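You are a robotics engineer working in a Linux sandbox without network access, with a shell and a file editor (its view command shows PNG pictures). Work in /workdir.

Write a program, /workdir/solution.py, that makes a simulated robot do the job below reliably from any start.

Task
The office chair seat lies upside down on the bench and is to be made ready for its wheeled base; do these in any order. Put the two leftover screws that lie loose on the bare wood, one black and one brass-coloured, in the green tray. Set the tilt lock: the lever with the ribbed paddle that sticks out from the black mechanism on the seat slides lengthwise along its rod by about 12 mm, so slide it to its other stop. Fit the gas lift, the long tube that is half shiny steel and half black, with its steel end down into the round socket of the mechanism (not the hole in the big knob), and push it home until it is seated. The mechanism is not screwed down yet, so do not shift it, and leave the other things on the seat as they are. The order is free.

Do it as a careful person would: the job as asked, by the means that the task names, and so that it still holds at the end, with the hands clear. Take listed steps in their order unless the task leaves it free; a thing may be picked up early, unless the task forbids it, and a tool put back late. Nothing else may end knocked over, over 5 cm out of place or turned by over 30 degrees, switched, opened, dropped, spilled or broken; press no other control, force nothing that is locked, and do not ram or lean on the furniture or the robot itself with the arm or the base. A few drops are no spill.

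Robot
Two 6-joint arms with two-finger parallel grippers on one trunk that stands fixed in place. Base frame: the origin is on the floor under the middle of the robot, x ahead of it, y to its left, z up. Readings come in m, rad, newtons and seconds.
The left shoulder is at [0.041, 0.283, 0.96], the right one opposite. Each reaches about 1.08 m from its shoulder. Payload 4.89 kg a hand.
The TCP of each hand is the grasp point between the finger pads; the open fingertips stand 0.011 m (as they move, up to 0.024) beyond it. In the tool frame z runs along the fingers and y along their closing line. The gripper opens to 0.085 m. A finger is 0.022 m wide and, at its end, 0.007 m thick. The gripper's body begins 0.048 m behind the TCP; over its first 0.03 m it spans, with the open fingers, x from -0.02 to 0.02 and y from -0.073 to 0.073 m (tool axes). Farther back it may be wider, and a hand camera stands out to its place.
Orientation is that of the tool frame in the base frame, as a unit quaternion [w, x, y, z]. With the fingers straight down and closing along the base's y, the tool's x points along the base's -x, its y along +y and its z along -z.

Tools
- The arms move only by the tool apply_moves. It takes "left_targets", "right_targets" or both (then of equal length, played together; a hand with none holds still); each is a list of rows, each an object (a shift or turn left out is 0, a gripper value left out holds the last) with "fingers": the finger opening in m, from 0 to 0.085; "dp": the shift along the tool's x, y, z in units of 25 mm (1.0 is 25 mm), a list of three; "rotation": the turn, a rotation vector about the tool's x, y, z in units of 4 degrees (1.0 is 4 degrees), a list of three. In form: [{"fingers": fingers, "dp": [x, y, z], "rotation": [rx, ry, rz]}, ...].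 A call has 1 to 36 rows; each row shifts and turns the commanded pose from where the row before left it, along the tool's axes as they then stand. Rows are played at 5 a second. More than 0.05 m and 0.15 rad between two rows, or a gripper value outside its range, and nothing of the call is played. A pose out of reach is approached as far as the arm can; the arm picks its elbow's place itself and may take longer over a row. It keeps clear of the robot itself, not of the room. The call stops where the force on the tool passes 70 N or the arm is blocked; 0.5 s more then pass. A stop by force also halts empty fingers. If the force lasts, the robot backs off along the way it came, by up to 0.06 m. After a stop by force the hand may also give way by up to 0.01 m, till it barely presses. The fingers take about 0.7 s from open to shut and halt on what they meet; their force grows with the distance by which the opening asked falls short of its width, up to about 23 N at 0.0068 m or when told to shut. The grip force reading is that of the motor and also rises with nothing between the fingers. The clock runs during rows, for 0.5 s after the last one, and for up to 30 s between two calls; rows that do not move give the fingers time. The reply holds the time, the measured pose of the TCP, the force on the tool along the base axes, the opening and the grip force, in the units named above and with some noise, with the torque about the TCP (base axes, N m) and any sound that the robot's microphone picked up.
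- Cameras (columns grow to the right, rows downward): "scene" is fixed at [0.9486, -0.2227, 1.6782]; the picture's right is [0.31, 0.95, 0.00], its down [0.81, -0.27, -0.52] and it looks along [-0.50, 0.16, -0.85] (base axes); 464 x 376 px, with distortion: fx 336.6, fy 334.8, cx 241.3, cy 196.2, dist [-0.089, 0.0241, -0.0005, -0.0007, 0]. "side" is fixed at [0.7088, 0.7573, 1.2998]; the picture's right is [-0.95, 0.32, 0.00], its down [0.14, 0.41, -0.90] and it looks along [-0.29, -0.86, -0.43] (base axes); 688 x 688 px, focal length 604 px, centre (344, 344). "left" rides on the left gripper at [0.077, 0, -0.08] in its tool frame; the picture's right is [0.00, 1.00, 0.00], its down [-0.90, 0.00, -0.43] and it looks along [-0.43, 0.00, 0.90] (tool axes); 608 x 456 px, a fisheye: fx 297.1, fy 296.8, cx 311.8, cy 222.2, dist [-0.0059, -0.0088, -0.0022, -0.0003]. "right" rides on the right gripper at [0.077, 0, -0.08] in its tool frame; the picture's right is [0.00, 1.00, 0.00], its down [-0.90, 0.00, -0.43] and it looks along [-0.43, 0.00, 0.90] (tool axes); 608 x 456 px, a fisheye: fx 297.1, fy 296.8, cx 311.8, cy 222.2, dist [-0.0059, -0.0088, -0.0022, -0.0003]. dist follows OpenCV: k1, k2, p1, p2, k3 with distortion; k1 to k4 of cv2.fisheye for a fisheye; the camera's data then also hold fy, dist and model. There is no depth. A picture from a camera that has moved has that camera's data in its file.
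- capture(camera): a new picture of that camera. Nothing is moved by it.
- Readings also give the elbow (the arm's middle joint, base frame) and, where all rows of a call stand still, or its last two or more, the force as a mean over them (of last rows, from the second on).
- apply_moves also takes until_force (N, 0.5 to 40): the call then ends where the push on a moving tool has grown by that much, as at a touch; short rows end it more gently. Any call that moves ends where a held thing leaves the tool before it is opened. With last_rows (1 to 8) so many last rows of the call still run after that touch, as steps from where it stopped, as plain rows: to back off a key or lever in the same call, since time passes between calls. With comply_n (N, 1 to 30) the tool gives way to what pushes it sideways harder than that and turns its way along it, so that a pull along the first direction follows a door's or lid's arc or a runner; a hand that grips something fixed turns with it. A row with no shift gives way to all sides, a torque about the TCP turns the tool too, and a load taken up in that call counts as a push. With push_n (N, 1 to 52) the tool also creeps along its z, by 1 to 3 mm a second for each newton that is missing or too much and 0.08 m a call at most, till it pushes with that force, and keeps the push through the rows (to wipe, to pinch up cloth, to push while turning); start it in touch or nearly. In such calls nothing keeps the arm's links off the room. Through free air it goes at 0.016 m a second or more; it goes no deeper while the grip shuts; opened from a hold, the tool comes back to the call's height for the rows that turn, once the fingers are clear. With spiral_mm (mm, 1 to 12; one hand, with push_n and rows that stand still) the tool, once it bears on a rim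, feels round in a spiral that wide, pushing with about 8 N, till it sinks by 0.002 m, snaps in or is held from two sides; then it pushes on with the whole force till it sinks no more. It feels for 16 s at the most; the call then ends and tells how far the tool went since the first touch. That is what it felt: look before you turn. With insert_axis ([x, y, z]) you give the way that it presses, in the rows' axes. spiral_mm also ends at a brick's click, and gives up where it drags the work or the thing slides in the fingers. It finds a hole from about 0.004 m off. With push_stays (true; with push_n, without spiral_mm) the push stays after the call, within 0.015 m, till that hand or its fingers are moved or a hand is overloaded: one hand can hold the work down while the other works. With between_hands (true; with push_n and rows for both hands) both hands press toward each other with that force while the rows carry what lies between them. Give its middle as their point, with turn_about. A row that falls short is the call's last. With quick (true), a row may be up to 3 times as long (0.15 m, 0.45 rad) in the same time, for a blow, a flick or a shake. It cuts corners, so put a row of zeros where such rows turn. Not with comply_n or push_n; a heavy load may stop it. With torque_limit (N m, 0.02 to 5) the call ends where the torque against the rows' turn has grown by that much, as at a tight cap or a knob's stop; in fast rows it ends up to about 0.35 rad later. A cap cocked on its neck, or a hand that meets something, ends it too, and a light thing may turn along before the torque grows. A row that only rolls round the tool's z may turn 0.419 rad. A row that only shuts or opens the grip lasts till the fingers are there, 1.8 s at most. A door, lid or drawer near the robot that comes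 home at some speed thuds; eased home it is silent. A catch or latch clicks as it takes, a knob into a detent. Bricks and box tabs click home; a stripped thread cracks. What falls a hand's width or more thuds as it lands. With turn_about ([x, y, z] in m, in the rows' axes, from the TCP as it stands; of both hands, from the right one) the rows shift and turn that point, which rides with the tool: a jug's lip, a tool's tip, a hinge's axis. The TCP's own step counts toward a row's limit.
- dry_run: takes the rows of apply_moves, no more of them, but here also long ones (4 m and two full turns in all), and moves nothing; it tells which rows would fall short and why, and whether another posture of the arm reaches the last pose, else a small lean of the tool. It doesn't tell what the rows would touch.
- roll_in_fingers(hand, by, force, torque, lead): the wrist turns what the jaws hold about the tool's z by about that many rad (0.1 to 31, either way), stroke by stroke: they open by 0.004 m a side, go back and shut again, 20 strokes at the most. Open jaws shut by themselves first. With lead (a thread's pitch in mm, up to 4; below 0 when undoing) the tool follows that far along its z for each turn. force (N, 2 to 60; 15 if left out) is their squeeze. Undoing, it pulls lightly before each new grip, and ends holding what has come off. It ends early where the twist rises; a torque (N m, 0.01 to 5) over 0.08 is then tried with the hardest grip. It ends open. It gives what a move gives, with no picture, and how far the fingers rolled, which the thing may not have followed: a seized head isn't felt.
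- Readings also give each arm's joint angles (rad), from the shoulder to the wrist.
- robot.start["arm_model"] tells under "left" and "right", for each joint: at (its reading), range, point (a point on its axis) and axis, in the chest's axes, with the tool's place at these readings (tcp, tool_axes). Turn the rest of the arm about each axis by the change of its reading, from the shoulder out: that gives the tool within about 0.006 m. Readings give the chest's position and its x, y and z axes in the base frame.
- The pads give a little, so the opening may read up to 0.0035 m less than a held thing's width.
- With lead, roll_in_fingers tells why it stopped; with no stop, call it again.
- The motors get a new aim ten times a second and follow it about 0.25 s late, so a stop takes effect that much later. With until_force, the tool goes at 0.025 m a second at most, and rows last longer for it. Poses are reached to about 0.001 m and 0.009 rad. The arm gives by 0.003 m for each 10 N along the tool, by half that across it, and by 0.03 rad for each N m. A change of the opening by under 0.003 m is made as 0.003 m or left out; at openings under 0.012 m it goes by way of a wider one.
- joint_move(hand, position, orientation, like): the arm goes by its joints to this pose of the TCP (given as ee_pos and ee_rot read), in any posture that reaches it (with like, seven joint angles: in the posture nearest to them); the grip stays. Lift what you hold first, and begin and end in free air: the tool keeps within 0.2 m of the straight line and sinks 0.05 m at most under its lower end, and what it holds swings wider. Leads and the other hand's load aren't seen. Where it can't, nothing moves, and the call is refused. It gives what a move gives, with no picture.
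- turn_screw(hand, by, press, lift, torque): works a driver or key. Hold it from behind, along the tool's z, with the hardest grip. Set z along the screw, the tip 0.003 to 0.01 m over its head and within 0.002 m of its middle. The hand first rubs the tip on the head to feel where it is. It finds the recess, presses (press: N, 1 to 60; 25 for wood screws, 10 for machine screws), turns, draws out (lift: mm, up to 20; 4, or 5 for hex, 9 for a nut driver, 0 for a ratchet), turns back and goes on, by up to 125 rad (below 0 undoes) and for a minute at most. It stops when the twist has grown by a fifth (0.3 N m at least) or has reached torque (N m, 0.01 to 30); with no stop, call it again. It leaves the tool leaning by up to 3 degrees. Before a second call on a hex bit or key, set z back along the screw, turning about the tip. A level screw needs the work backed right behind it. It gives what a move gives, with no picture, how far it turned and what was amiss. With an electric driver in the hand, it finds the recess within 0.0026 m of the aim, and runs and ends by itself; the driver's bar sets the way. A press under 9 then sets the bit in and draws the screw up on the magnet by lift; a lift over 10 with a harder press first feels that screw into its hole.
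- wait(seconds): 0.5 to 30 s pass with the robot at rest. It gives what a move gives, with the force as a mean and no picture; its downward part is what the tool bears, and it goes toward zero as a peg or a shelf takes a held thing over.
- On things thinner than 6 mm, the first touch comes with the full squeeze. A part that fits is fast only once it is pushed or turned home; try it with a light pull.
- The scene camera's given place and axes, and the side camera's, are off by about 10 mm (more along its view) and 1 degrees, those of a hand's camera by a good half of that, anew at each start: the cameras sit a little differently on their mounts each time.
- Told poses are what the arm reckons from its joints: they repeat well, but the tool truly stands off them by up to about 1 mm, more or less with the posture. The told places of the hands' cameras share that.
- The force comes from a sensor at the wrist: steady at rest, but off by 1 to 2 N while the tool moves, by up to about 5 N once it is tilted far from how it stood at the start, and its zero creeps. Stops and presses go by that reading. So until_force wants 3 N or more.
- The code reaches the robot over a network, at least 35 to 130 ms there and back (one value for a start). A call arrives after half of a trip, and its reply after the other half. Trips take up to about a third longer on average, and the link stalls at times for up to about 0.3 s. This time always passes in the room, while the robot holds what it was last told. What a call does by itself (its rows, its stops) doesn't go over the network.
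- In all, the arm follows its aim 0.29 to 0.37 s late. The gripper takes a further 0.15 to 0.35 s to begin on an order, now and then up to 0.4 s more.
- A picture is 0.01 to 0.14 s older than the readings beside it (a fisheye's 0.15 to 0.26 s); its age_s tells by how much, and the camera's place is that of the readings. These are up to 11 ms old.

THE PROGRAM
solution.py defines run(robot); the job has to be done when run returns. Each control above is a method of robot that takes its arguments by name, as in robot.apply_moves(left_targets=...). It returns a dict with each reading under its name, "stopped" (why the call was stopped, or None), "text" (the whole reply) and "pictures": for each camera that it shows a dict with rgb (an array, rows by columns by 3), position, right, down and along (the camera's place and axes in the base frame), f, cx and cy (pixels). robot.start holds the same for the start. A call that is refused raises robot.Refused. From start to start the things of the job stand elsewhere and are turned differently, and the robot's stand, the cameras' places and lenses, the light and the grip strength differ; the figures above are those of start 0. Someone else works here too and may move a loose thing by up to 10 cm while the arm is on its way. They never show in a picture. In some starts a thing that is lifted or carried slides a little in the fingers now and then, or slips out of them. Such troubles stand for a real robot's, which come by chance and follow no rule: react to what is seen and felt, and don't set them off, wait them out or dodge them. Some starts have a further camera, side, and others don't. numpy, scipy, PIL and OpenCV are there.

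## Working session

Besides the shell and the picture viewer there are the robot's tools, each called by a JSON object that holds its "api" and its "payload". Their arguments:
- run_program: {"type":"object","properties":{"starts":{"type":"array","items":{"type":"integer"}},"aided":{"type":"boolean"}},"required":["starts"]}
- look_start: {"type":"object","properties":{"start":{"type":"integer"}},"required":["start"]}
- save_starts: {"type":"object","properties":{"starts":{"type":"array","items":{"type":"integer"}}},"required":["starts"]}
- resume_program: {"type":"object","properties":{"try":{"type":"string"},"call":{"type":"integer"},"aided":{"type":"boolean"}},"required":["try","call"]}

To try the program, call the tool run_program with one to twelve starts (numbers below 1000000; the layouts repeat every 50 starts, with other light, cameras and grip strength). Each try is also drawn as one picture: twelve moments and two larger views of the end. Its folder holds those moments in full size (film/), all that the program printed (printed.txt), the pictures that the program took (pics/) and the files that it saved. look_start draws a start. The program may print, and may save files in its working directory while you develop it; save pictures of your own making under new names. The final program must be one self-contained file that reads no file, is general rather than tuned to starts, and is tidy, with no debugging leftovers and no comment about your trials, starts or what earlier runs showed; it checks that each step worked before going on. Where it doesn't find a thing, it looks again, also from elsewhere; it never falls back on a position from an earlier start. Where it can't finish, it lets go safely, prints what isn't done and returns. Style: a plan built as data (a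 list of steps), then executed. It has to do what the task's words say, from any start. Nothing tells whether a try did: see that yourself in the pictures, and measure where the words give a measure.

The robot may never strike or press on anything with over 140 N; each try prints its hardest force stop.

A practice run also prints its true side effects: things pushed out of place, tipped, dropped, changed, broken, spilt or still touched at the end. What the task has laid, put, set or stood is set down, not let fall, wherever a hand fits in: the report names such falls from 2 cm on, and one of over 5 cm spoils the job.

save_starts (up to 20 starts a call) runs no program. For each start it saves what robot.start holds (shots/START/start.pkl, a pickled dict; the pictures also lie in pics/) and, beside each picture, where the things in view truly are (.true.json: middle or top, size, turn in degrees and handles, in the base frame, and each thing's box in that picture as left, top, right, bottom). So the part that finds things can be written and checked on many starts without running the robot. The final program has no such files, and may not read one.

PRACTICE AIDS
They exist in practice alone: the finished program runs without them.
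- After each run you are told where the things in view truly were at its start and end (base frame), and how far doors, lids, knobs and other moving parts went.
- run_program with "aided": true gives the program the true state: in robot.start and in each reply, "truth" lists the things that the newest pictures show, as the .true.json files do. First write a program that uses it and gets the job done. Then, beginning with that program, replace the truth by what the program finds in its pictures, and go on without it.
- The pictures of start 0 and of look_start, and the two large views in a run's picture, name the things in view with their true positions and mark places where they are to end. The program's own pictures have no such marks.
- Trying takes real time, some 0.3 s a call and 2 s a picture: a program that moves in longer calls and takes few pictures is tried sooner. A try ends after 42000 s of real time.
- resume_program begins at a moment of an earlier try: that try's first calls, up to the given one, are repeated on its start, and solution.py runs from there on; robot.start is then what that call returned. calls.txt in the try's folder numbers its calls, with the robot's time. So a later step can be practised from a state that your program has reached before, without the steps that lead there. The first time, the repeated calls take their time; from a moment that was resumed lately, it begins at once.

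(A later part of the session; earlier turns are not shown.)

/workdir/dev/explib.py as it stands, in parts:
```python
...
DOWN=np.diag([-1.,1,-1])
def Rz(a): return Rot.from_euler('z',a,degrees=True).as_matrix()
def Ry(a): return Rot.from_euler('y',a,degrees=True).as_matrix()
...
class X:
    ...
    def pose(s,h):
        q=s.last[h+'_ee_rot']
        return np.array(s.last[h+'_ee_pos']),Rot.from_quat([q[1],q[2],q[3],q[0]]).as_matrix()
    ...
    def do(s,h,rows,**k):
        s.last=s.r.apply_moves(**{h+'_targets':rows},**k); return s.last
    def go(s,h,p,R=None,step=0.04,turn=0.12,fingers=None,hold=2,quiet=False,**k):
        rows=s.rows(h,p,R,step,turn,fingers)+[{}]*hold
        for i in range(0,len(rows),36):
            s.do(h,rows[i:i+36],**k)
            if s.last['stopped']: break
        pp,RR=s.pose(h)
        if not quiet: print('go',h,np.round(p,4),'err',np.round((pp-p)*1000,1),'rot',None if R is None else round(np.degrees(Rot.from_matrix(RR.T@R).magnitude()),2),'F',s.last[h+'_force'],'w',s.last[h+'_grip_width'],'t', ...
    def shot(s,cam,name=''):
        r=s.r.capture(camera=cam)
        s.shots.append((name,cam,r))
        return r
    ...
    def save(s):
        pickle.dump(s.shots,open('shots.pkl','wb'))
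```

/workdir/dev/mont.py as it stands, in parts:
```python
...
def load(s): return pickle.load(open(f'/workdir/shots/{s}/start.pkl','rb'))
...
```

{"api": "resume_program", "payload": {"try": "007_start0", "call": 17, "aided": true}}

```text
start 0: the program ran to its end; ended at 98 s after 36 calls; force stops 0; side effects: lift piston is still touched; lift swivel is still touched; picture: runs/012_start0/film.png
truly, at the start (base frame, m): extra long blackened cross-head screw middle [0.415, -0.035, 0.754], turned -90.0 degrees; green parts tray middle [0.28, -0.208, 0.762], turned -65.0 degrees; brass-coloured cross-head screw middle [0.221, 0.031, 0.764], turned 9.0 degrees; tilt housing middle [0.782, -0.053, 0.856], turned to -0.0 degrees (shut 0.0, open 14.0); cross-head screw middle [0.615, -0.265, 0.815], turned -90.0 degrees; height lever middle [0.824, -0.265, 0.87], turned to -0.0 degrees (shut 0.0, open 25.0); scrap of clear wrapping film middle [0.566, -0.225, 0.83], its own corners [[0.546, -0.188, 0.825], [0.536, -0.257, 0.825], [0.585, -0.259, 0.825], [0.594, -0.201, 0.825]], 87% lying open; cross-head screw middle [0.749, -0.274, 0.815], turned -90.0 degrees; left front armrest thread middle [0.575, 0.15, 0.79], slid to -0.0 (shut 0.0, open 0.0); cross-head screw middle [0.708, 0.14, 0.815], turned -90.0 degrees; gas lift sleeve middle [0.629, 0.266, 0.775], turned to 0.0 degrees (shut 0.0, open 360.0); gas lift middle [0.485, 0.266, 0.775], turned 90.0 degrees; sliding end of the gas lift middle [0.68, 0.266, 0.775], slid to 0.0005 (shut 0.0, open 0.085); black screwdriver middle [0.643, -0.17, 0.838], turned -147.0 degrees; long cross-head screw middle [0.656, -0.008, 0.829], turned -37.0 degrees; cross-head screw middle [0.759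, 0.063, 0.829], turned 62.0 degrees
truly, at the end (base frame, m): extra long blackened cross-head screw middle [0.415, -0.035, 0.754], turned -90.0 degrees; green parts tray middle [0.28, -0.208, 0.762], turned -65.0 degrees; brass-coloured cross-head screw middle [0.221, 0.031, 0.764], turned 9.0 degrees; tilt housing middle [0.782, -0.053, 0.856], turned to -0.0 degrees (shut 0.0, open 14.0); sliding end of the gas lift middle [0.821, -0.055, 1.207], slid to -0.0 (shut 0.0, open 0.085); gas lift sleeve middle [0.821, -0.055, 1.157], turned to 0.0 degrees (shut 0.0, open 360.0); gas lift middle [0.82, -0.054, 1.012], turned 64.0 degrees; tilt tension knob middle [0.74, -0.047, 0.911], turned to 360.0 degrees (shut 0.0, open 1080.0); tilt mechanism middle [0.811, -0.053, 0.847], turned -94.0 degrees; washer middle [0.833, -0.121, 0.826], turned -90.0 degrees; cross-head screw middle [0.807, 0.029, 0.829], turned -17.0 degrees; extra long cross-head screw middle [0.787, 0.033, 0.829], turned -18.0 degrees; short cross-head screw middle [0.823, 0.043, 0.83], turned 15.0 degrees; washer middle [0.849, 0.033, 0.826], turned -90.0 degrees; cross-head screw middle [0.773, 0.04, 0.829], turned -11.0 degrees; cross-head screw middle [0.754, 0.042, 0.829], turned 18.0 degrees
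truly, parts that move: tilt housing turns from 0 (shut) to 14 (open) degrees: -0 at the start, -0 to -0 on the way, -0 at the end; height lever turns from 0 (shut) to 25 (open) degrees: -0 at the start, -0 to -0 on the way, -0 at the end; left front armrest thread slides from 0 (shut) to 0 (open) mm: -0 at the start, -0 to -0 on the way, -0 at the end; gas lift sleeve turns from 0 (shut) to 360 (open) degrees: 0 at the start, 0 to 0 on the way, 0 at the end; sliding end of the gas lift slides from 0 (shut) to 85 (open) mm: 0.5 at the start, -0 to 0.6 on the way, -0 at the end; tilt tension knob turns from 0 (shut) to 1080 (open) degrees: 360 at the start, 360 to 360 on the way, 360 at the end; rear right plate thread slides from 0 (shut) to 0 (open) mm: -0 at the start, -0 to -0 on the way, -0 at the end
left [ 0.2  0.  -1.4] [ 4.   3.9 -4.5] -4.52 []
left [-0.4 -0.9 -2.5] [4.  4.2 3.6] 3.55 []
left [ 0.6  0.  -3.5] [3.6 4.1 6.1] 6.08 []
left [-0.1 -0.4 -4.7] [3.8 4.4 9.7] 9.68 []
left [ 0.3 -1.  -5.3] [ 3.3  5.  13. ] 13.05 []
left [ 0.  -0.9 -7. ] [ 3.7  4.5 15.2] 15.18 []
left [ 0.4 -1.2 -8.1] [ 3.2  4.2 18.6] 18.65 []
left [ 0.4 -1.2 -8.2] [ 3.3  4.2 18.6] 18.57 []
left [ 0.4 -1.2 -8.2] [ 3.4  4.1 18.5] 18.52 []
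[('gas lift sle', [0.821, -0.055, 1.13], 0.0, [0.0, 0.0, 1.0]), ('gas lift', [0.821, -0.054, 0.985], None, None), ('sliding end ', [0.821, -0.055, 1.18], -0.0, [0.0, 0.0, -1.0])]
[ -1.4  -1.5 169.8] [-2.02, -1.17, 10.57] 3.34 []
[ -1.2  -1.5 168.6] [-1.73, -1.52, 15.88] 0.31 []
[ -0.6  -1.1 167.5] [-2.41, -1.82, 21.19] -2.7 []
[ -0.9  -0.9 167.4] [-2.38, -2.01, 29.14] -3.19 []
[ -0.9  -0.3 167.3] [-2.48, -2.22, 36.57] -3.5 []
[ -0.9  -0.2 167.1] [-2.73, -2.26, 43.6] -3.84 []
[ -1.    0.  166.8] [-2.74, -2.51, 50.92] -4.66 []
[ -1.3   0.4 166.6] [-2.83, -2.63, 57.68] -5.53 []
[('sliding end ', [0.822, -0.052, 1.179], 0.0006, [-0.01, -0.01, -1.0]), ('gas lift sle', [0.821, -0.053, 1.129], 0.0, [0.01, 0.01, 1.0]), ('gas lift', [0.821, -0.054, 0.984], None, None)]
go right [ 0.8136 -0.0575  1.297 ] err [ 10.3   2.4 -30.8] rot 3.28 F [-1.0, -0.8, -0.5] w 0.0 t 83.2 None []
left [ 0.6 -0.8 -2.5] [4.1 3.8 3.4] 3.41 []
left [ 1.  -0.8 -1.5] [4.6 3.8 0.8] 0.82 []
left [ 1.3 -1.1 -0.8] [ 4.5  3.9 -7.5] -7.52 []
left [ 1.  -1.1  2.7] [ 4.4  3.9 -9.3] -9.34 []
left [ 0.5 -0.9  5.8] [ 4.2  3.8 -9.1] -9.09 []
left [ 0.2 -0.2  8.5] [ 3.9  3.7 -9.2] -9.25 []
left [ 0.8 -0.4 11.5] [ 4.2  3.9 -9.3] -9.31 []
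left [ 0.2 -1.3 14.4] [ 3.9  4.5 -9. ] -9.05 []
left [ 0.4 -0.8 16.8] [  3.9   3.8 -10.9] -10.91 []
left [ 0.4 -0.8 19. ] [  3.9   3.9 -15.6] -15.61 []
[('sliding end ', [0.821, -0.055, 1.207], -0.0, [-0.01, 0.0, -1.0]), ('gas lift sle', [0.821, -0.055, 1.157], 0.0, [0.01, 0.0, 1.0]), ('gas lift', [0.82, -0.054, 1.012], None, None)]
```

```bash
cd /workdir; head -16 runs/012_start0/printed.txt | cut -c1-250
```

```text
left [ 0.2  0.  -1.4] [ 4.   3.9 -4.5] -4.52 []
left [-0.4 -0.9 -2.5] [4.  4.2 3.6] 3.55 []
left [ 0.6  0.  -3.5] [3.6 4.1 6.1] 6.08 []
left [-0.1 -0.4 -4.7] [3.8 4.4 9.7] 9.68 []
left [ 0.3 -1.  -5.3] [ 3.3  5.  13. ] 13.05 []
left [ 0.  -0.9 -7. ] [ 3.7  4.5 15.2] 15.18 []
left [ 0.4 -1.2 -8.1] [ 3.2  4.2 18.6] 18.65 []
left [ 0.4 -1.2 -8.2] [ 3.3  4.2 18.6] 18.57 []
left [ 0.4 -1.2 -8.2] [ 3.4  4.1 18.5] 18.52 []
[('gas lift sle', [0.821, -0.055, 1.13], 0.0, [0.0, 0.0, 1.0]), ('gas lift', [0.821, -0.054, 0.985], None, None), ('sliding end ', [0.821, -0.055, 1.18], -0.0, [0.0, 0.0, -1.0])]
[ -1.4  -1.5 169.8] [-2.02, -1.17, 10.57] 3.34 []
[ -1.2  -1.5 168.6] [-1.73, -1.52, 15.88] 0.31 []
[ -0.6  -1.1 167.5] [-2.41, -1.82, 21.19] -2.7 []
[ -0.9  -0.9 167.4] [-2.38, -2.01, 29.14] -3.19 []
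[ -0.9  -0.3 167.3] [-2.48, -2.22, 36.57] -3.5 []
[ -0.9  -0.2 167.1] [-2.73, -2.26, 43.6] -3.84 []
```

```bash
cd /workdir
cat dev/explib.py > solution.py; cat >> solution.py <<'E'
def snd(x): return [l for l in x.last['text'].split('\n') if not l.startswith(('left','right','time','chest'))]
def tr(r): return [(t['centre'],t.get('yaw'),t.get('tilt')) for t in r['truth'] if t['name']=='gas lift']
def run(robot):
    x=X(robot)
    x.do('left',[{}]*3)
    S=np.array([0.8205,-0.0538,0.985])
    def step(h,dz):
        p,R=x.pose(h)
        d=np.array([0,0,dz]);d[:2]=(S-p)[:2]*0.7
        x.do(h,[{'dp':list(R.T@d/0.025)},{},{},{}])
        F=np.array(x.last[h+'_mean force'])
        print('%.1f:%.1f'%((x.pose(h)[0]-S)[2]*1000,F[2]),*snd(x),end='  ')
        return F[2]
    Rr=lambda a:Rz(a)@Ry(-60)@DOWN
    x.go('right',S-Rr(85)[:,2]*0.08,Rr(85),fingers=0.05,quiet=True)
    x.go('right',S,Rr(85),step=0.02,quiet=True)
    x.do('right',[{'fingers':0}]+[{}]*4)
    x.do('left',[{'fingers':0.06}]+[{}]*4)
    print(tr(x.shot('side','p')),x.last['right_grip_width'])
    step('right',0.008)
    for i in range(16):
        if step('right',-0.003)>19: break
    print('\n',tr(x.shot('side','p')))
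    for i in range(16):
        F=step('right',0.004)
        if F<-8.5: break
    step('right',0.004)
    print('\n',tr(x.shot('side','p')))
    x.do('left',[{'fingers':0}]+[{}]*4)
    x.do('right',[{'fingers':0.05}]+[{}]*4)
    x.save()
E
```

```text
(no output)
```

{"api": "resume_program", "payload": {"try": "007_start0", "call": 17, "aided": true}}

```text
start 0: the program ran to its end; ended at 77 s after 23 calls; force stops 0; side effects: lift swivel is still touched; picture: runs/013_start0/film.png
truly, at the start (base frame, m): extra long blackened cross-head screw middle [0.415, -0.035, 0.754], turned -90.0 degrees; green parts tray middle [0.28, -0.208, 0.762], turned -65.0 degrees; brass-coloured cross-head screw middle [0.221, 0.031, 0.764], turned 9.0 degrees; tilt housing middle [0.782, -0.053, 0.856], turned to -0.0 degrees (shut 0.0, open 14.0); cross-head screw middle [0.615, -0.265, 0.815], turned -90.0 degrees; height lever middle [0.824, -0.265, 0.87], turned to -0.0 degrees (shut 0.0, open 25.0); scrap of clear wrapping film middle [0.566, -0.225, 0.83], its own corners [[0.546, -0.188, 0.825], [0.536, -0.257, 0.825], [0.585, -0.259, 0.825], [0.594, -0.201, 0.825]], 87% lying open; cross-head screw middle [0.749, -0.274, 0.815], turned -90.0 degrees; left front armrest thread middle [0.575, 0.15, 0.79], slid to -0.0 (shut 0.0, open 0.0); cross-head screw middle [0.708, 0.14, 0.815], turned -90.0 degrees; gas lift sleeve middle [0.629, 0.266, 0.775], turned to 0.0 degrees (shut 0.0, open 360.0); gas lift middle [0.485, 0.266, 0.775], turned 90.0 degrees; sliding end of the gas lift middle [0.68, 0.266, 0.775], slid to 0.0005 (shut 0.0, open 0.085); black screwdriver middle [0.643, -0.17, 0.838], turned -147.0 degrees; long cross-head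 screw middle [0.656, -0.008, 0.829], turned -37.0 degrees; cross-head screw middle [0.759, 0.063, 0.829], turned 62.0 degrees
truly, at the end (base frame, m): extra long blackened cross-head screw middle [0.415, -0.035, 0.754], turned -90.0 degrees; green parts tray middle [0.28, -0.208, 0.762], turned -65.0 degrees; brass-coloured cross-head screw middle [0.221, 0.031, 0.764], turned 9.0 degrees; tilt housing middle [0.782, -0.053, 0.856], turned to -0.0 degrees (shut 0.0, open 14.0); gas lift middle [0.821, -0.054, 0.999], turned 64.0 degrees; gas lift sleeve middle [0.821, -0.053, 1.143], turned to -0.1 degrees (shut 0.0, open 360.0); tilt tension knob middle [0.74, -0.047, 0.911], turned to 360.0 degrees (shut 0.0, open 1080.0); sliding end of the gas lift middle [0.821, -0.053, 1.193], slid to 0.0005 (shut 0.0, open 0.085); tilt mechanism middle [0.811, -0.053, 0.847], turned -94.0 degrees; washer middle [0.833, -0.121, 0.826], turned -90.0 degrees; cross-head screw middle [0.807, 0.029, 0.829], turned -17.0 degrees; extra long cross-head screw middle [0.787, 0.033, 0.829], turned -18.0 degrees; washer middle [0.849, 0.033, 0.826], turned -90.0 degrees; short cross-head screw middle [0.823, 0.043, 0.83], turned 15.0 degrees; cross-head screw middle [0.773, 0.04, 0.829], turned -11.0 degrees; cross-head screw middle [0.754, 0.042, 0.829], turned 18.0 degrees
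truly, parts that move: tilt housing turns from 0 (shut) to 14 (open) degrees: -0 at the start, -0 to -0 on the way, -0 at the end; height lever turns from 0 (shut) to 25 (open) degrees: -0 at the start, -0 to -0 on the way, -0 at the end; left front armrest thread slides from 0 (shut) to 0 (open) mm: -0 at the start, -0 to -0 on the way, -0 at the end; gas lift sleeve turns from 0 (shut) to 360 (open) degrees: 0 at the start, -0.1 to 0 on the way, -0.1 at the end; sliding end of the gas lift slides from 0 (shut) to 85 (open) mm: 0.5 at the start, 0.4 to 0.5 on the way, 0.5 at the end; tilt tension knob turns from 0 (shut) to 1080 (open) degrees: 360 at the start, 360 to 360 on the way, 360 at the end; rear right plate thread slides from 0 (shut) to 0 (open) mm: -0 at the start, -0 to -0 on the way, -0 at the end
[([0.82, -0.053, 0.993], 64.0, 0)] 0.0277
7.6:-9.1  4.4:-8.9  1.2:-8.7  -0.7:-7.8  -0.8:1.4  -0.8:9.4  -0.9:15.3  -1.0:21.0  
 [([0.821, -0.053, 0.993], 64.0, 0)]
-1.0:15.5  -0.9:7.5  -0.9:-1.6  2.3:-9.0  6.3:-9.3  
 [([0.821, -0.053, 1.0], 64.0, 0)]
```

```bash
cd /workdir && ls dev runs && cat dev/explib.py && cat solution.py | tail -60
```

```text
dev:
cam.py
explib.py
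kin.py
mont.py
show.py

runs:
003_start0
004_start0
005_start0
006_start0
007_start0
008_start0
009_start0
010_start0
011_start0
012_start0
013_start0
import numpy as np, pickle, time
from scipy.spatial.transform import Rotation as Rot
DOWN=np.diag([-1.,1,-1])
def Rz(a): return Rot.from_euler('z',a,degrees=True).as_matrix()
def Ry(a): return Rot.from_euler('y',a,degrees=True).as_matrix()
def Rx(a): return Rot.from_euler('x',a,degrees=True).as_matrix()
class X:
    def __init__(s,robot):
        s.r=robot; s.last=robot.start; s.shots=[]
    def pose(s,h):
        q=s.last[h+'_ee_rot']
        return np.array(s.last[h+'_ee_pos']),Rot.from_quat([q[1],q[2],q[3],q[0]]).as_matrix()
    def rows(s,h,p,R,step=0.04,turn=0.12,fingers=None):
        p0,R0=s.pose(h); p=np.array(p,float)
        R=R0 if R is None else R
        rv=Rot.from_matrix(R0.T@R).as_rotvec()
        n=int(max(1,np.ceil(np.linalg.norm(p-p0)/step),np.ceil(np.linalg.norm(rv)/turn)))
        out=[]
        for i in range(n):
            Ri=R0@Rot.from_rotvec(rv*i/n).as_matrix()
            row={'dp':list(Ri.T@(p-p0)/n/0.025),'rotation':list(np.degrees(rv)/n/4)}
            if fingers is not None: row['fingers']=fingers
            out.append(row)
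        return out
    def do(s,h,rows,**k):
        s.last=s.r.apply_moves(**{h+'_targets':rows},**k); return s.last
    def go(s,h,p,R=None,step=0.04,turn=0.12,fingers=None,hold=2,quiet=False,**k):
        rows=s.rows(h,p,R,step,turn,fingers)+[{}]*hold
        for i in range(0,len(rows),36):
            s.do(h,rows[i:i+36],**k)
            if s.last['stopped']: break
        pp,RR=s.pose(h)
        if not quiet: print('go',h,np.round(p,4),'err',np.round((pp-p)*1000,1),'rot',None if R is None else round(np.degrees(Rot.from_matrix(RR.T@R).magnitude()),2),'F',s.last[h+'_force'],'w',s.last[h+'_grip_width'],'t',s.last['time'],s.last['stopped'],list(s.last.get('pictures',{})))
    def shot(s,cam,name=''):
        r=s.r.capture(camera=cam)
        s.shots.append((name,cam,r))
        return r
    def view(s,h,target,dist,yaw=0,lean=0,name=''):
        R=Rz(yaw)@DOWN@Ry(lean)
        along=R@np.array([-0.43,0,0.903])
        cam=np.array(target)-along*dist
        s.go(h,cam-R@np.array([0.077,0,-0.08]),R)
        return s.shot(h,name)
    def save(s):
        pickle.dump(s.shots,open('shots.pkl','wb'))
        n=int(max(1,np.ceil(np.linalg.norm(p-p0)/step),np.ceil(np.linalg.norm(rv)/turn)))
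        out=[]
        for i in range(n):
            Ri=R0@Rot.from_rotvec(rv*i/n).as_matrix()
            row={'dp':list(Ri.T@(p-p0)/n/0.025),'rotation':list(np.degrees(rv)/n/4)}
            if fingers is not None: row['fingers']=fingers
            out.append(row)
        return out
    def do(s,h,rows,**k):
        s.last=s.r.apply_moves(**{h+'_targets':rows},**k); return s.last
    def go(s,h,p,R=None,step=0.04,turn=0.12,fingers=None,hold=2,quiet=False,**k):
        rows=s.rows(h,p,R,step,turn,fingers)+[{}]*hold
        for i in range(0,len(rows),36):
            s.do(h,rows[i:i+36],**k)
            if s.last['stopped']: break
        pp,RR=s.pose(h)
        if not quiet: print('go',h,np.round(p,4),'err',np.round((pp-p)*1000,1),'rot',None if R is None else round(np.degrees(Rot.from_matrix(RR.T@R).magnitude()),2),'F',s.last[h+'_force'],'w',s.last[h+'_grip_width'],'t',s.last['time'],s.last['stopped'],list(s.last.get('pictures',{})))
    def shot(s,cam,name=''):
        r=s.r.capture(camera=cam)
        s.shots.append((name,cam,r))
        return r
    def view(s,h,target,dist,yaw=0,lean=0,name=''):
        R=Rz(yaw)@DOWN@Ry(lean)
        along=R@np.array([-0.43,0,0.903])
        cam=np.array(target)-along*dist
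        s.go(h,cam-R@np.array([0.077,0,-0.08]),R)
        return s.shot(h,name)
    def save(s):
        pickle.dump(s.shots,open('shots.pkl','wb'))
def snd(x): return [l for l in x.last['text'].split('\n') if not l.startswith(('left','right','time','chest'))]
def tr(r): return [(t['centre'],t.get('yaw'),t.get('tilt')) for t in r['truth'] if t['name']=='gas lift']
def run(robot):
    x=X(robot)
    x.do('left',[{}]*3)
    S=np.array([0.8205,-0.0538,0.985])
    def step(h,dz):
        p,R=x.pose(h)
        d=np.array([0,0,dz]);d[:2]=(S-p)[:2]*0.7
        x.do(h,[{'dp':list(R.T@d/0.025)},{},{},{}])
        F=np.array(x.last[h+'_mean force'])
        print('%.1f:%.1f'%((x.pose(h)[0]-S)[2]*1000,F[2]),*snd(x),end='  ')
        return F[2]
    Rr=lambda a:Rz(a)@Ry(-60)@DOWN
    x.go('right',S-Rr(85)[:,2]*0.08,Rr(85),fingers=0.05,quiet=True)
    x.go('right',S,Rr(85),step=0.02,quiet=True)
    x.do('right',[{'fingers':0}]+[{}]*4)
    x.do('left',[{'fingers':0.06}]+[{}]*4)
    print(tr(x.shot('side','p')),x.last['right_grip_width'])
    step('right',0.008)
    for i in range(16):
        if step('right',-0.003)>19: break
    print('\n',tr(x.shot('side','p')))
    for i in range(16):
        F=step('right',0.004)
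        if F<-8.5: break
    step('right',0.004)
    print('\n',tr(x.shot('side','p')))
    x.do('left',[{'fingers':0}]+[{}]*4)
    x.do('right',[{'fingers':0.05}]+[{}]*4)
    x.save()
```

```bash
cd /workdir && cat dev/cam.py dev/kin.py dev/mont.py dev/show.py; cat runs/007_start0/calls.txt
```

```text
import numpy as np, cv2, itertools, pickle
from scipy.spatial.transform import Rotation as Rot
from scipy.optimize import least_squares
class View:
    def __init__(self, pic, fix=np.zeros(6)):
        self.rgb = pic['rgb']
        self.told_p = np.array(pic['position'], float)
        self.told_R = Rot.from_matrix(np.column_stack([pic['right'], pic['down'], pic['along']])).as_matrix()
        self.f = np.array([pic['f'], pic.get('fy', pic['f'])], float)
        self.c = np.array([pic['cx'], pic['cy']], float)
        self.k = np.array(pic.get('dist', np.zeros(4)), float)
        self.mount(fix)
    def mount(self, fix):
        self.p = self.told_p + self.told_R @ fix[:3]
        self.R = self.told_R @ Rot.from_rotvec(fix[3:]).as_matrix()
    def _bend(self, t):
        s = t * t
        return 1 + s * (self.k[0] + s * (self.k[1] + s * (self.k[2] + s * self.k[3])))
    def project(self, pts):
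        q = (np.asarray(pts, float) - self.p) @ self.R
        r = np.hypot(q[..., 0], q[..., 1]) + 1e-12
        t = np.minimum(np.arctan2(r, q[..., 2]), 1.4)
        return q[..., :2] * (t * self._bend(t) / r)[..., None] * self.f + self.c
    def local_rays(self, uv):
        d = (np.asarray(uv, float) - self.c) / self.f
        r = np.hypot(d[..., 0], d[..., 1]) + 1e-12
        t = r.copy()
        for _ in range(6):
            t = r / self._bend(t)
        return np.concatenate([d * (np.sin(t) / r)[..., None], np.cos(t)[..., None]], -1)
    def rays(self, uv): return self.local_rays(uv) @ self.R.T
    def on_plane(self, uv, z):
        d = self.rays(uv)
        return self.p + d * ((z - self.p[2]) / d[..., 2])[..., None]
    def ortho(self,c,z,half,res):
        a=np.arange(-half,half,res)
        P=np.stack([c[0]+a[:,None]+0*a[None],c[1]+a[None]+0*a[:,None],np.full((len(a),)*2,z)],-1)
        uv=self.project(P).astype(np.float32)
        return cv2.remap(self.rgb,uv[...,0],uv[...,1],cv2.INTER_CUBIC)
def features(v):
    g=cv2.cvtColor(v.rgb,cv2.COLOR_RGB2GRAY)
    g=cv2.createCLAHE(3.0,(6,6)).apply(g)
    yy,xx=np.mgrid[:g.shape[0],:g.shape[1]]
    m=(np.hypot(xx-v.c[0],yy-v.c[1])<285).astype(np.uint8)
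    kp,de=cv2.SIFT_create(2500,contrastThreshold=0.015).detectAndCompute(g,m)
    return np.array([k.pt for k in kp])-0.25,np.sqrt(de/de.sum(1,keepdims=True))
def calib(views,verbose=True):
    F=[features(v) for v in views]; pairs=[]
    for i,j in itertools.combinations(range(len(views)),2):
        if np.linalg.norm(views[i].told_p-views[j].told_p)<0.03: continue
        m=[a for a,b in cv2.BFMatcher().knnMatch(F[i][1],F[j][1],k=2) if a.distance<0.8*b.distance]
        if not m: continue
        a=F[i][0][[x.queryIdx for x in m]];b=F[j][0][[x.trainIdx for x in m]]
        k=np.linalg.norm(a-b,axis=1)>3
        pairs.append([i,j,views[i].local_rays(a[k]),views[j].local_rays(b[k])])
    def res(x):
        for v in views: v.mount(x)
        out=[]
        for i,j,a,b in pairs:
            A=a@views[i].R.T;B=b@views[j].R.T;t=views[j].p-views[i].p
            na=np.cross(t,A);nb=np.cross(t,B)
            out.append((na*B).sum(1)/np.sqrt((na**2).sum(1)+(nb**2).sum(1))*297)
        return out
    x=np.zeros(6)
    for gate,sc in((15,2),(3,0.6),(1.2,0.4)):
        for p,r in zip(pairs,res(x)):
            k=abs(r)<gate;p[2]=p[2][k];p[3]=p[3][k]
        s=least_squares(lambda x:np.concatenate(res(x)+[x/np.array([.005]*3+[.01]*3)*0.3]),x,loss='cauchy',f_scale=sc,x_scale=0.005);x=s.x
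    r=np.concatenate(res(x))
    sd=np.sqrt(np.diag(np.linalg.inv(s.jac.T@s.jac)))*r.std()
    if verbose: print('fix mm',np.round(x[:3]*1e3,2),'deg',np.round(np.degrees(x[3:]),2),'n',len(r),'rms',r.std().round(2),'sd',np.round(sd[:3]*1e3,2),np.round(np.degrees(sd[3:]),2),[len(p[2]) for p in pairs])
    return x
def tri(views,uvs):
    A=np.zeros((3,3));b=np.zeros(3)
    for v,uv in zip(views,uvs):
        d=v.rays(uv);M=np.eye(3)-np.outer(d,d);A+=M;b+=M@v.p
    X=np.linalg.solve(A,b)
    return X,[np.linalg.norm(v.project(X)-uv).round(1) for v,uv in zip(views,uvs)]
def loadshots(run):
    return [(n,c,View(r['pictures'][c])) for n,c,r in pickle.load(open(f'/workdir/runs/{run}/shots.pkl','rb'))]
import numpy as np,pickle
from scipy.spatial.transform import Rotation as Rot
from explib import *
st=pickle.load(open('/workdir/shots/0/start.pkl','rb'))
class Kin:
    def __init__(s,start,h):
        m=start['arm_model'][h]; k=[0,1,3,4,5,6]
        s.at=np.array(m['at'])[k]; s.rng=np.array(m['range'])[k]
        s.pt=np.array(m['point'])[k]+start['chest position']; s.ax=np.array(m['axis'])[k]; s.ax/=np.linalg.norm(s.ax,axis=1)[:,None]
        s.tcp=np.array(m['tcp'])+start['chest position']; s.R=Rot.from_matrix(np.array(m['tool_axes']).T).as_matrix()
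    def fk(s,q):
        R=np.eye(3);t=np.zeros(3);P=[];A=[]
        for i in range(6):
            P.append(R@s.pt[i]+t);A.append(R@s.ax[i])
            Q=Rot.from_rotvec(s.ax[i]*(q[i]-s.at[i])).as_matrix()
            t=t+R@(s.pt[i]-Q@s.pt[i]);R=R@Q
        return R@s.tcp+t,R@s.R,np.array(P),np.array(A)
    def ik(s,p,R,q):
        q=q.copy()
        for it in range(60):
            p0,R0,P,A=s.fk(q)
            e=np.r_[p-p0,Rot.from_matrix(R@R0.T).as_rotvec()*0.3]
            if np.linalg.norm(e)<1e-4: return q,True
            J=np.vstack([np.cross(A,p0-P).T,A.T*0.3])
            d=np.linalg.solve(J.T@J+1e-4*np.eye(6),J.T@e)
            q=np.clip(q+d*min(1,0.3/np.abs(d).max()),s.rng[:,0],s.rng[:,1])
        return q,False
    def path(s,poses,q=None):
        q=s.at if q is None else q; Q=[]
        for p,R in poses:
            p0,R0,_,_=s.fk(q); rv=Rot.from_matrix(R0.T@R).as_rotvec(); p=np.array(p)
            n=int(max(np.linalg.norm(p-p0)/0.05,np.linalg.norm(rv)/0.15))+1
            for i in range(1,n+1):
                q,ok=s.ik(p0+(p-p0)*i/n,R0@Rot.from_rotvec(rv*i/n).as_matrix(),q)
                if not ok: return None
            Q.append(q)
        return Q
if __name__=='__main__':
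    np.set_printoptions(precision=2,suppress=True,linewidth=150)
    L=Kin(st,'left');Rr=Kin(st,'right')
    print(L.fk(np.array([-0.033,-0.127,1.799,1.672,1.571,-0.033]))[:2])
    # gas lift: grasp, then stand it over the socket
    for dx,dy in [(0,0.05),(0.1,-0.05)]:
      for flip in (0,180):
        for phi in (0,20,40):
          for yaw in (0,-30,-60):
            G=Ry(phi)@Rz(flip)@DOWN
            g=np.array([0.55+dx,0.266+dy,0.775])
            U=Rz(yaw)@Ry(-90)@G
            S=np.array([0.81+dx,-0.053+dy,0.87+0.21])
            Q=L.path([(g+[0,0,0.2],Rz(-flip/2)@DOWN),(g+[0,0,0.2],G),(g,G),(g+[0,0,0.25],G),(g+[0.1,0,0.35],U),(S+[0,0,0.05],U),(S-[0,0,0.04],U)])
            print(dx,dy,flip,phi,yaw,None if Q is None else (Q[2],Q[-2]))
import pickle,numpy as np,cv2,sys
def load(s): return pickle.load(open(f'/workdir/shots/{s}/start.pkl','rb'))
if __name__=='__main__':
    cam=sys.argv[1]; ss=[int(a) for a in sys.argv[3:]]
    ims=[]
    for s in ss:
        d=load(s)
        if cam not in d['pictures']: continue
        im=cv2.resize(d['pictures'][cam]['rgb'][:,:,::-1],(464,376))
        cv2.putText(im,str(s),(5,25),0,0.8,(0,255,255),2)
        ims.append(im)
    while len(ims)%4: ims.append(ims[0]*0)
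    cv2.imwrite(sys.argv[2],np.vstack([np.hstack(ims[i:i+4]) for i in range(0,len(ims),4)]))
import pickle,sys,numpy as np,cv2
sh=pickle.load(open(sys.argv[1]+'/shots.pkl','rb'))
idx=[int(a) for a in sys.argv[3:]] or range(len(sh))
ims=[]
for i in idx:
    n,c,r=sh[i]
    im=r['pictures'][c]['rgb'][:,:,::-1].copy()
    im=cv2.resize(im,(608,456))
    cv2.putText(im,f'{i} {n}',(5,25),0,0.7,(0,255,255),2); ims.append(im)
k=3 if len(ims)>4 else 2
while len(ims)%k: ims.append(ims[0]*0)
cv2.imwrite(sys.argv[2],np.vstack([np.hstack(ims[i:i+k]) for i in range(0,len(ims),k)]))
1 2.7 s apply_moves
2 4.6 s apply_moves
3 6.0 s apply_moves
4 10.6 s apply_moves
5 10.6 s capture
6 12.1 s apply_moves
7 14.4 s apply_moves
8 16.7 s apply_moves
9 19.0 s apply_moves
10 21.4 s apply_moves
11 23.6 s apply_moves
12 28.2 s apply_moves
13 31.5 s apply_moves
14 34.0 s apply_moves
15 38.1 s apply_moves
16 38.1 s capture
17 42.8 s apply_moves
18 42.8 s capture
19 60.3 s apply_moves
20 60.4 s capture
```

```bash
cd /workdir && python3 -c "
import json
d=json.load(open('shots/0/pics/000_scene.true.json'))
print(json.dumps(d)[:5000])
"; cat runs/013_start0/printed.txt; ls runs/013_start0 runs/013_start0/*/
```

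```text
{"time_s": 0.0, "things": [{"name": "extra long blackened cross-head screw", "centre": [0.415, -0.035, 0.754], "size": [0.012, 0.012, 0.039], "yaw": -90.0, "tilt": 85, "foot_top_z": [0.745, 0.763]}, {"name": "green parts tray", "centre": [0.28, -0.208, 0.762], "size": [0.13, 0.09, 0.025], "yaw": -65.0, "tilt": 0, "foot_top_z": [0.75, 0.775], "box": [160, 158, 206, 197]}, {"name": "brass-coloured cross-head screw", "centre": [0.221, 0.031, 0.764], "size": [0.012, 0.012, 0.029], "yaw": 9.0, "tilt": 0, "foot_top_z": [0.75, 0.779]}, {"name": "tilt housing", "centre": [0.782, -0.053, 0.856], "moves": "turns", "axis": [0.06, 1.0, 0.0], "pivot": [0.8, -0.052, 0.853], "now": -0.0, "shut_open": [0.0, 14.0], "box": [263, 274, 317, 334]}, {"name": "cross-head screw", "centre": [0.615, -0.265, 0.815], "size": [0.012, 0.012, 0.029], "yaw": -90.0, "tilt": 0, "foot_top_z": [0.8, 0.829]}, {"name": "height lever", "centre": [0.824, -0.265, 0.87], "handles": [[0.841, -0.299, 0.896]], "moves": "turns", "axis": [0.08, 1.0, -0.03], "pivot": [0.817, -0.259, 0.865], "now": -0.0, "shut_open": [0.0, 25.0], "box": [182, 316, 296, 365]}, {"name": "scrap of clear wrapping film", "centre": [0.566, -0.225, 0.83], "corners": [[0.594, -0.201, 0.825], [0.546, -0.188, 0.825], [0.536, -0.257, 0.825], [0.585, -0.259, 0.825]], "top_z": 0.841, "own_corners": [[0.546, -0.188, 0.825], [0.536, -0.257, 0.825], [0.585, -0.259, 0.825], [0.594, -0.201, 0.825]], "lies_open": 0.87, "box": [184, 236, 209, 256]}, {"name": "cross-head screw", "centre": [0.749, -0.274, 0.815], "size": [0.012, 0.012, 0.029], "yaw": -90.0, "tilt": 0, "foot_top_z": [0.8, 0.829]}, {"name": "left front armrest thread", "centre": [0.575, 0.15, 0.79], "moves": "slides", "axis": [0.0, 0.0, 1.0], "now": -0.0, "shut_open": [0.0, 0.0]}, {"name":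 "cross-head screw", "centre": [0.708, 0.14, 0.815], "size": [0.012, 0.012, 0.029], "yaw": -90.0, "tilt": 0, "foot_top_z": [0.8, 0.829]}, {"name": "gas lift sleeve", "centre": [0.629, 0.266, 0.775], "moves": "turns", "axis": [1.0, 0.0, 0.0], "pivot": [0.661, 0.266, 0.775], "now": 0.0, "shut_open": [0.0, 360.0], "box": [342, 195, 386, 256]}, {"name": "gas lift", "centre": [0.485, 0.266, 0.775], "size": [0.028, 0.028, 0.29], "yaw": 90.0, "tilt": 90, "foot_top_z": [0.759, 0.791], "box": [318, 150, 352, 200]}, {"name": "sliding end of the gas lift", "centre": [0.68, 0.266, 0.775], "moves": "slides", "axis": [-1.0, 0.0, 0.0], "now": 0.0005, "shut_open": [0.0, 0.085]}, {"name": "black screwdriver", "centre": [0.643, -0.17, 0.838], "size": [0.036, 0.032, 0.222], "yaw": -147.0, "tilt": 88, "foot_top_z": [0.818, 0.858], "handles": [[0.608, -0.117, 0.84]], "box": [196, 232, 254, 299]}, {"name": "long cross-head screw", "centre": [0.656, -0.008, 0.829], "size": [0.012, 0.012, 0.034], "yaw": -37.0, "tilt": 84, "foot_top_z": [0.82, 0.838], "box": [278, 250, 291, 254]}, {"name": "cross-head screw", "centre": [0.759, 0.063, 0.829], "size": [0.012, 0.012, 0.029], "yaw": 62.0, "tilt": 83, "foot_top_z": [0.82, 0.839], "box": [320, 274, 327, 286]}]}
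[([0.82, -0.053, 0.993], 64.0, 0)] 0.0277
7.6:-9.1  4.4:-8.9  1.2:-8.7  -0.7:-7.8  -0.8:1.4  -0.8:9.4  -0.9:15.3  -1.0:21.0  
 [([0.821, -0.053, 0.993], 64.0, 0)]
-1.0:15.5  -0.9:7.5  -0.9:-1.6  2.3:-9.0  6.3:-9.3  
 [([0.821, -0.053, 1.0], 64.0, 0)]
runs/013_start0:
calls.txt
film
film.png
pics
printed.txt
shots.pkl
solution.py

runs/013_start0/film/:
00_38s.png
01_44s.png
02_44s.png
03_50s.png
04_55s.png
05_55s.png
06_61s.png
07_61s.png
08_68s.png
09_74s.png
10_74s.png
11_77s.png

runs/013_start0/pics/:
032_side.json
032_side.png
043_side.json
043_side.png
050_side.json
050_side.png
```

View /workdir/start0/pics/000_side.png

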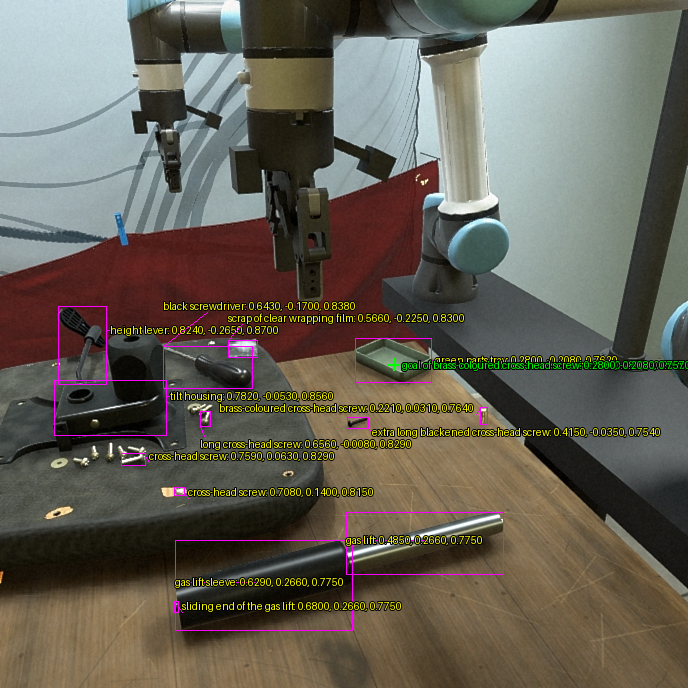

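```bash
cd /workdir
cat dev/explib.py > solution.py && cat >> solution.py <<'E'
def snd(x): return [l for l in x.last['text'].split('\n') if not l.startswith(('left','right','time','chest'))]
def tr(r): return [(t['name'][:9],t['centre'],t.get('tilt'),t.get('now')) for t in r['truth'] if 'gas lift' in t['name'] or 'tilt' in t['name']]
def run(robot):
    x=X(robot)
    x.do('left',[{}]*3)
    S=np.array([0.8205,-0.0538,0.985])
    def step(hs,dz):
        k={}
        for h in hs:
            p,R=x.pose(h)
            d=np.array([0,0,dz])
            k[h+'_targets']=[{'dp':list(R.T@d/0.025)},{},{},{}]
        x.last=robot.apply_moves(**k)
        F=[x.last[h+'_mean force'][2] for h in hs]
        print(' '.join('%.1f:%.1f'%((x.pose(h)[0]-S)[2]*1000,f) for h,f in zip(hs,F)),*snd(x),end=' | ')
        return sum(F)
    Rr=lambda a:Rz(a)@Ry(-60)@DOWN
    x.go('right',S-Rr(85)[:,2]*0.08,Rr(85),fingers=0.05,quiet=True)
    x.go('right',S,Rr(85),step=0.02,quiet=True)
    x.do('right',[{'fingers':0}]+[{}]*4)
    x.do('left',[{'fingers':0.06}]+[{}]*4)
    step(['right'],0.008)
    for i in range(14):
        if step(['right'],-0.003)>40: break
    print('\n',tr(x.shot('side','p')))
    x.do('left',[{'fingers':0}]+[{}]*4)
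    for i in range(8):
        if step(['left'],-0.003)>25: break
    print('\n',tr(x.shot('side','p')))
    x.do('left',[{'fingers':0.06}]+[{}]*4)
    for i in range(16):
        F=step(['right'],0.003)
        if F<-8.5: break
    step(['right'],0.003);step(['right'],0.003)
    print('\n',tr(x.shot('side','p')))
    x.save()
E
```

```text
(no output)
```

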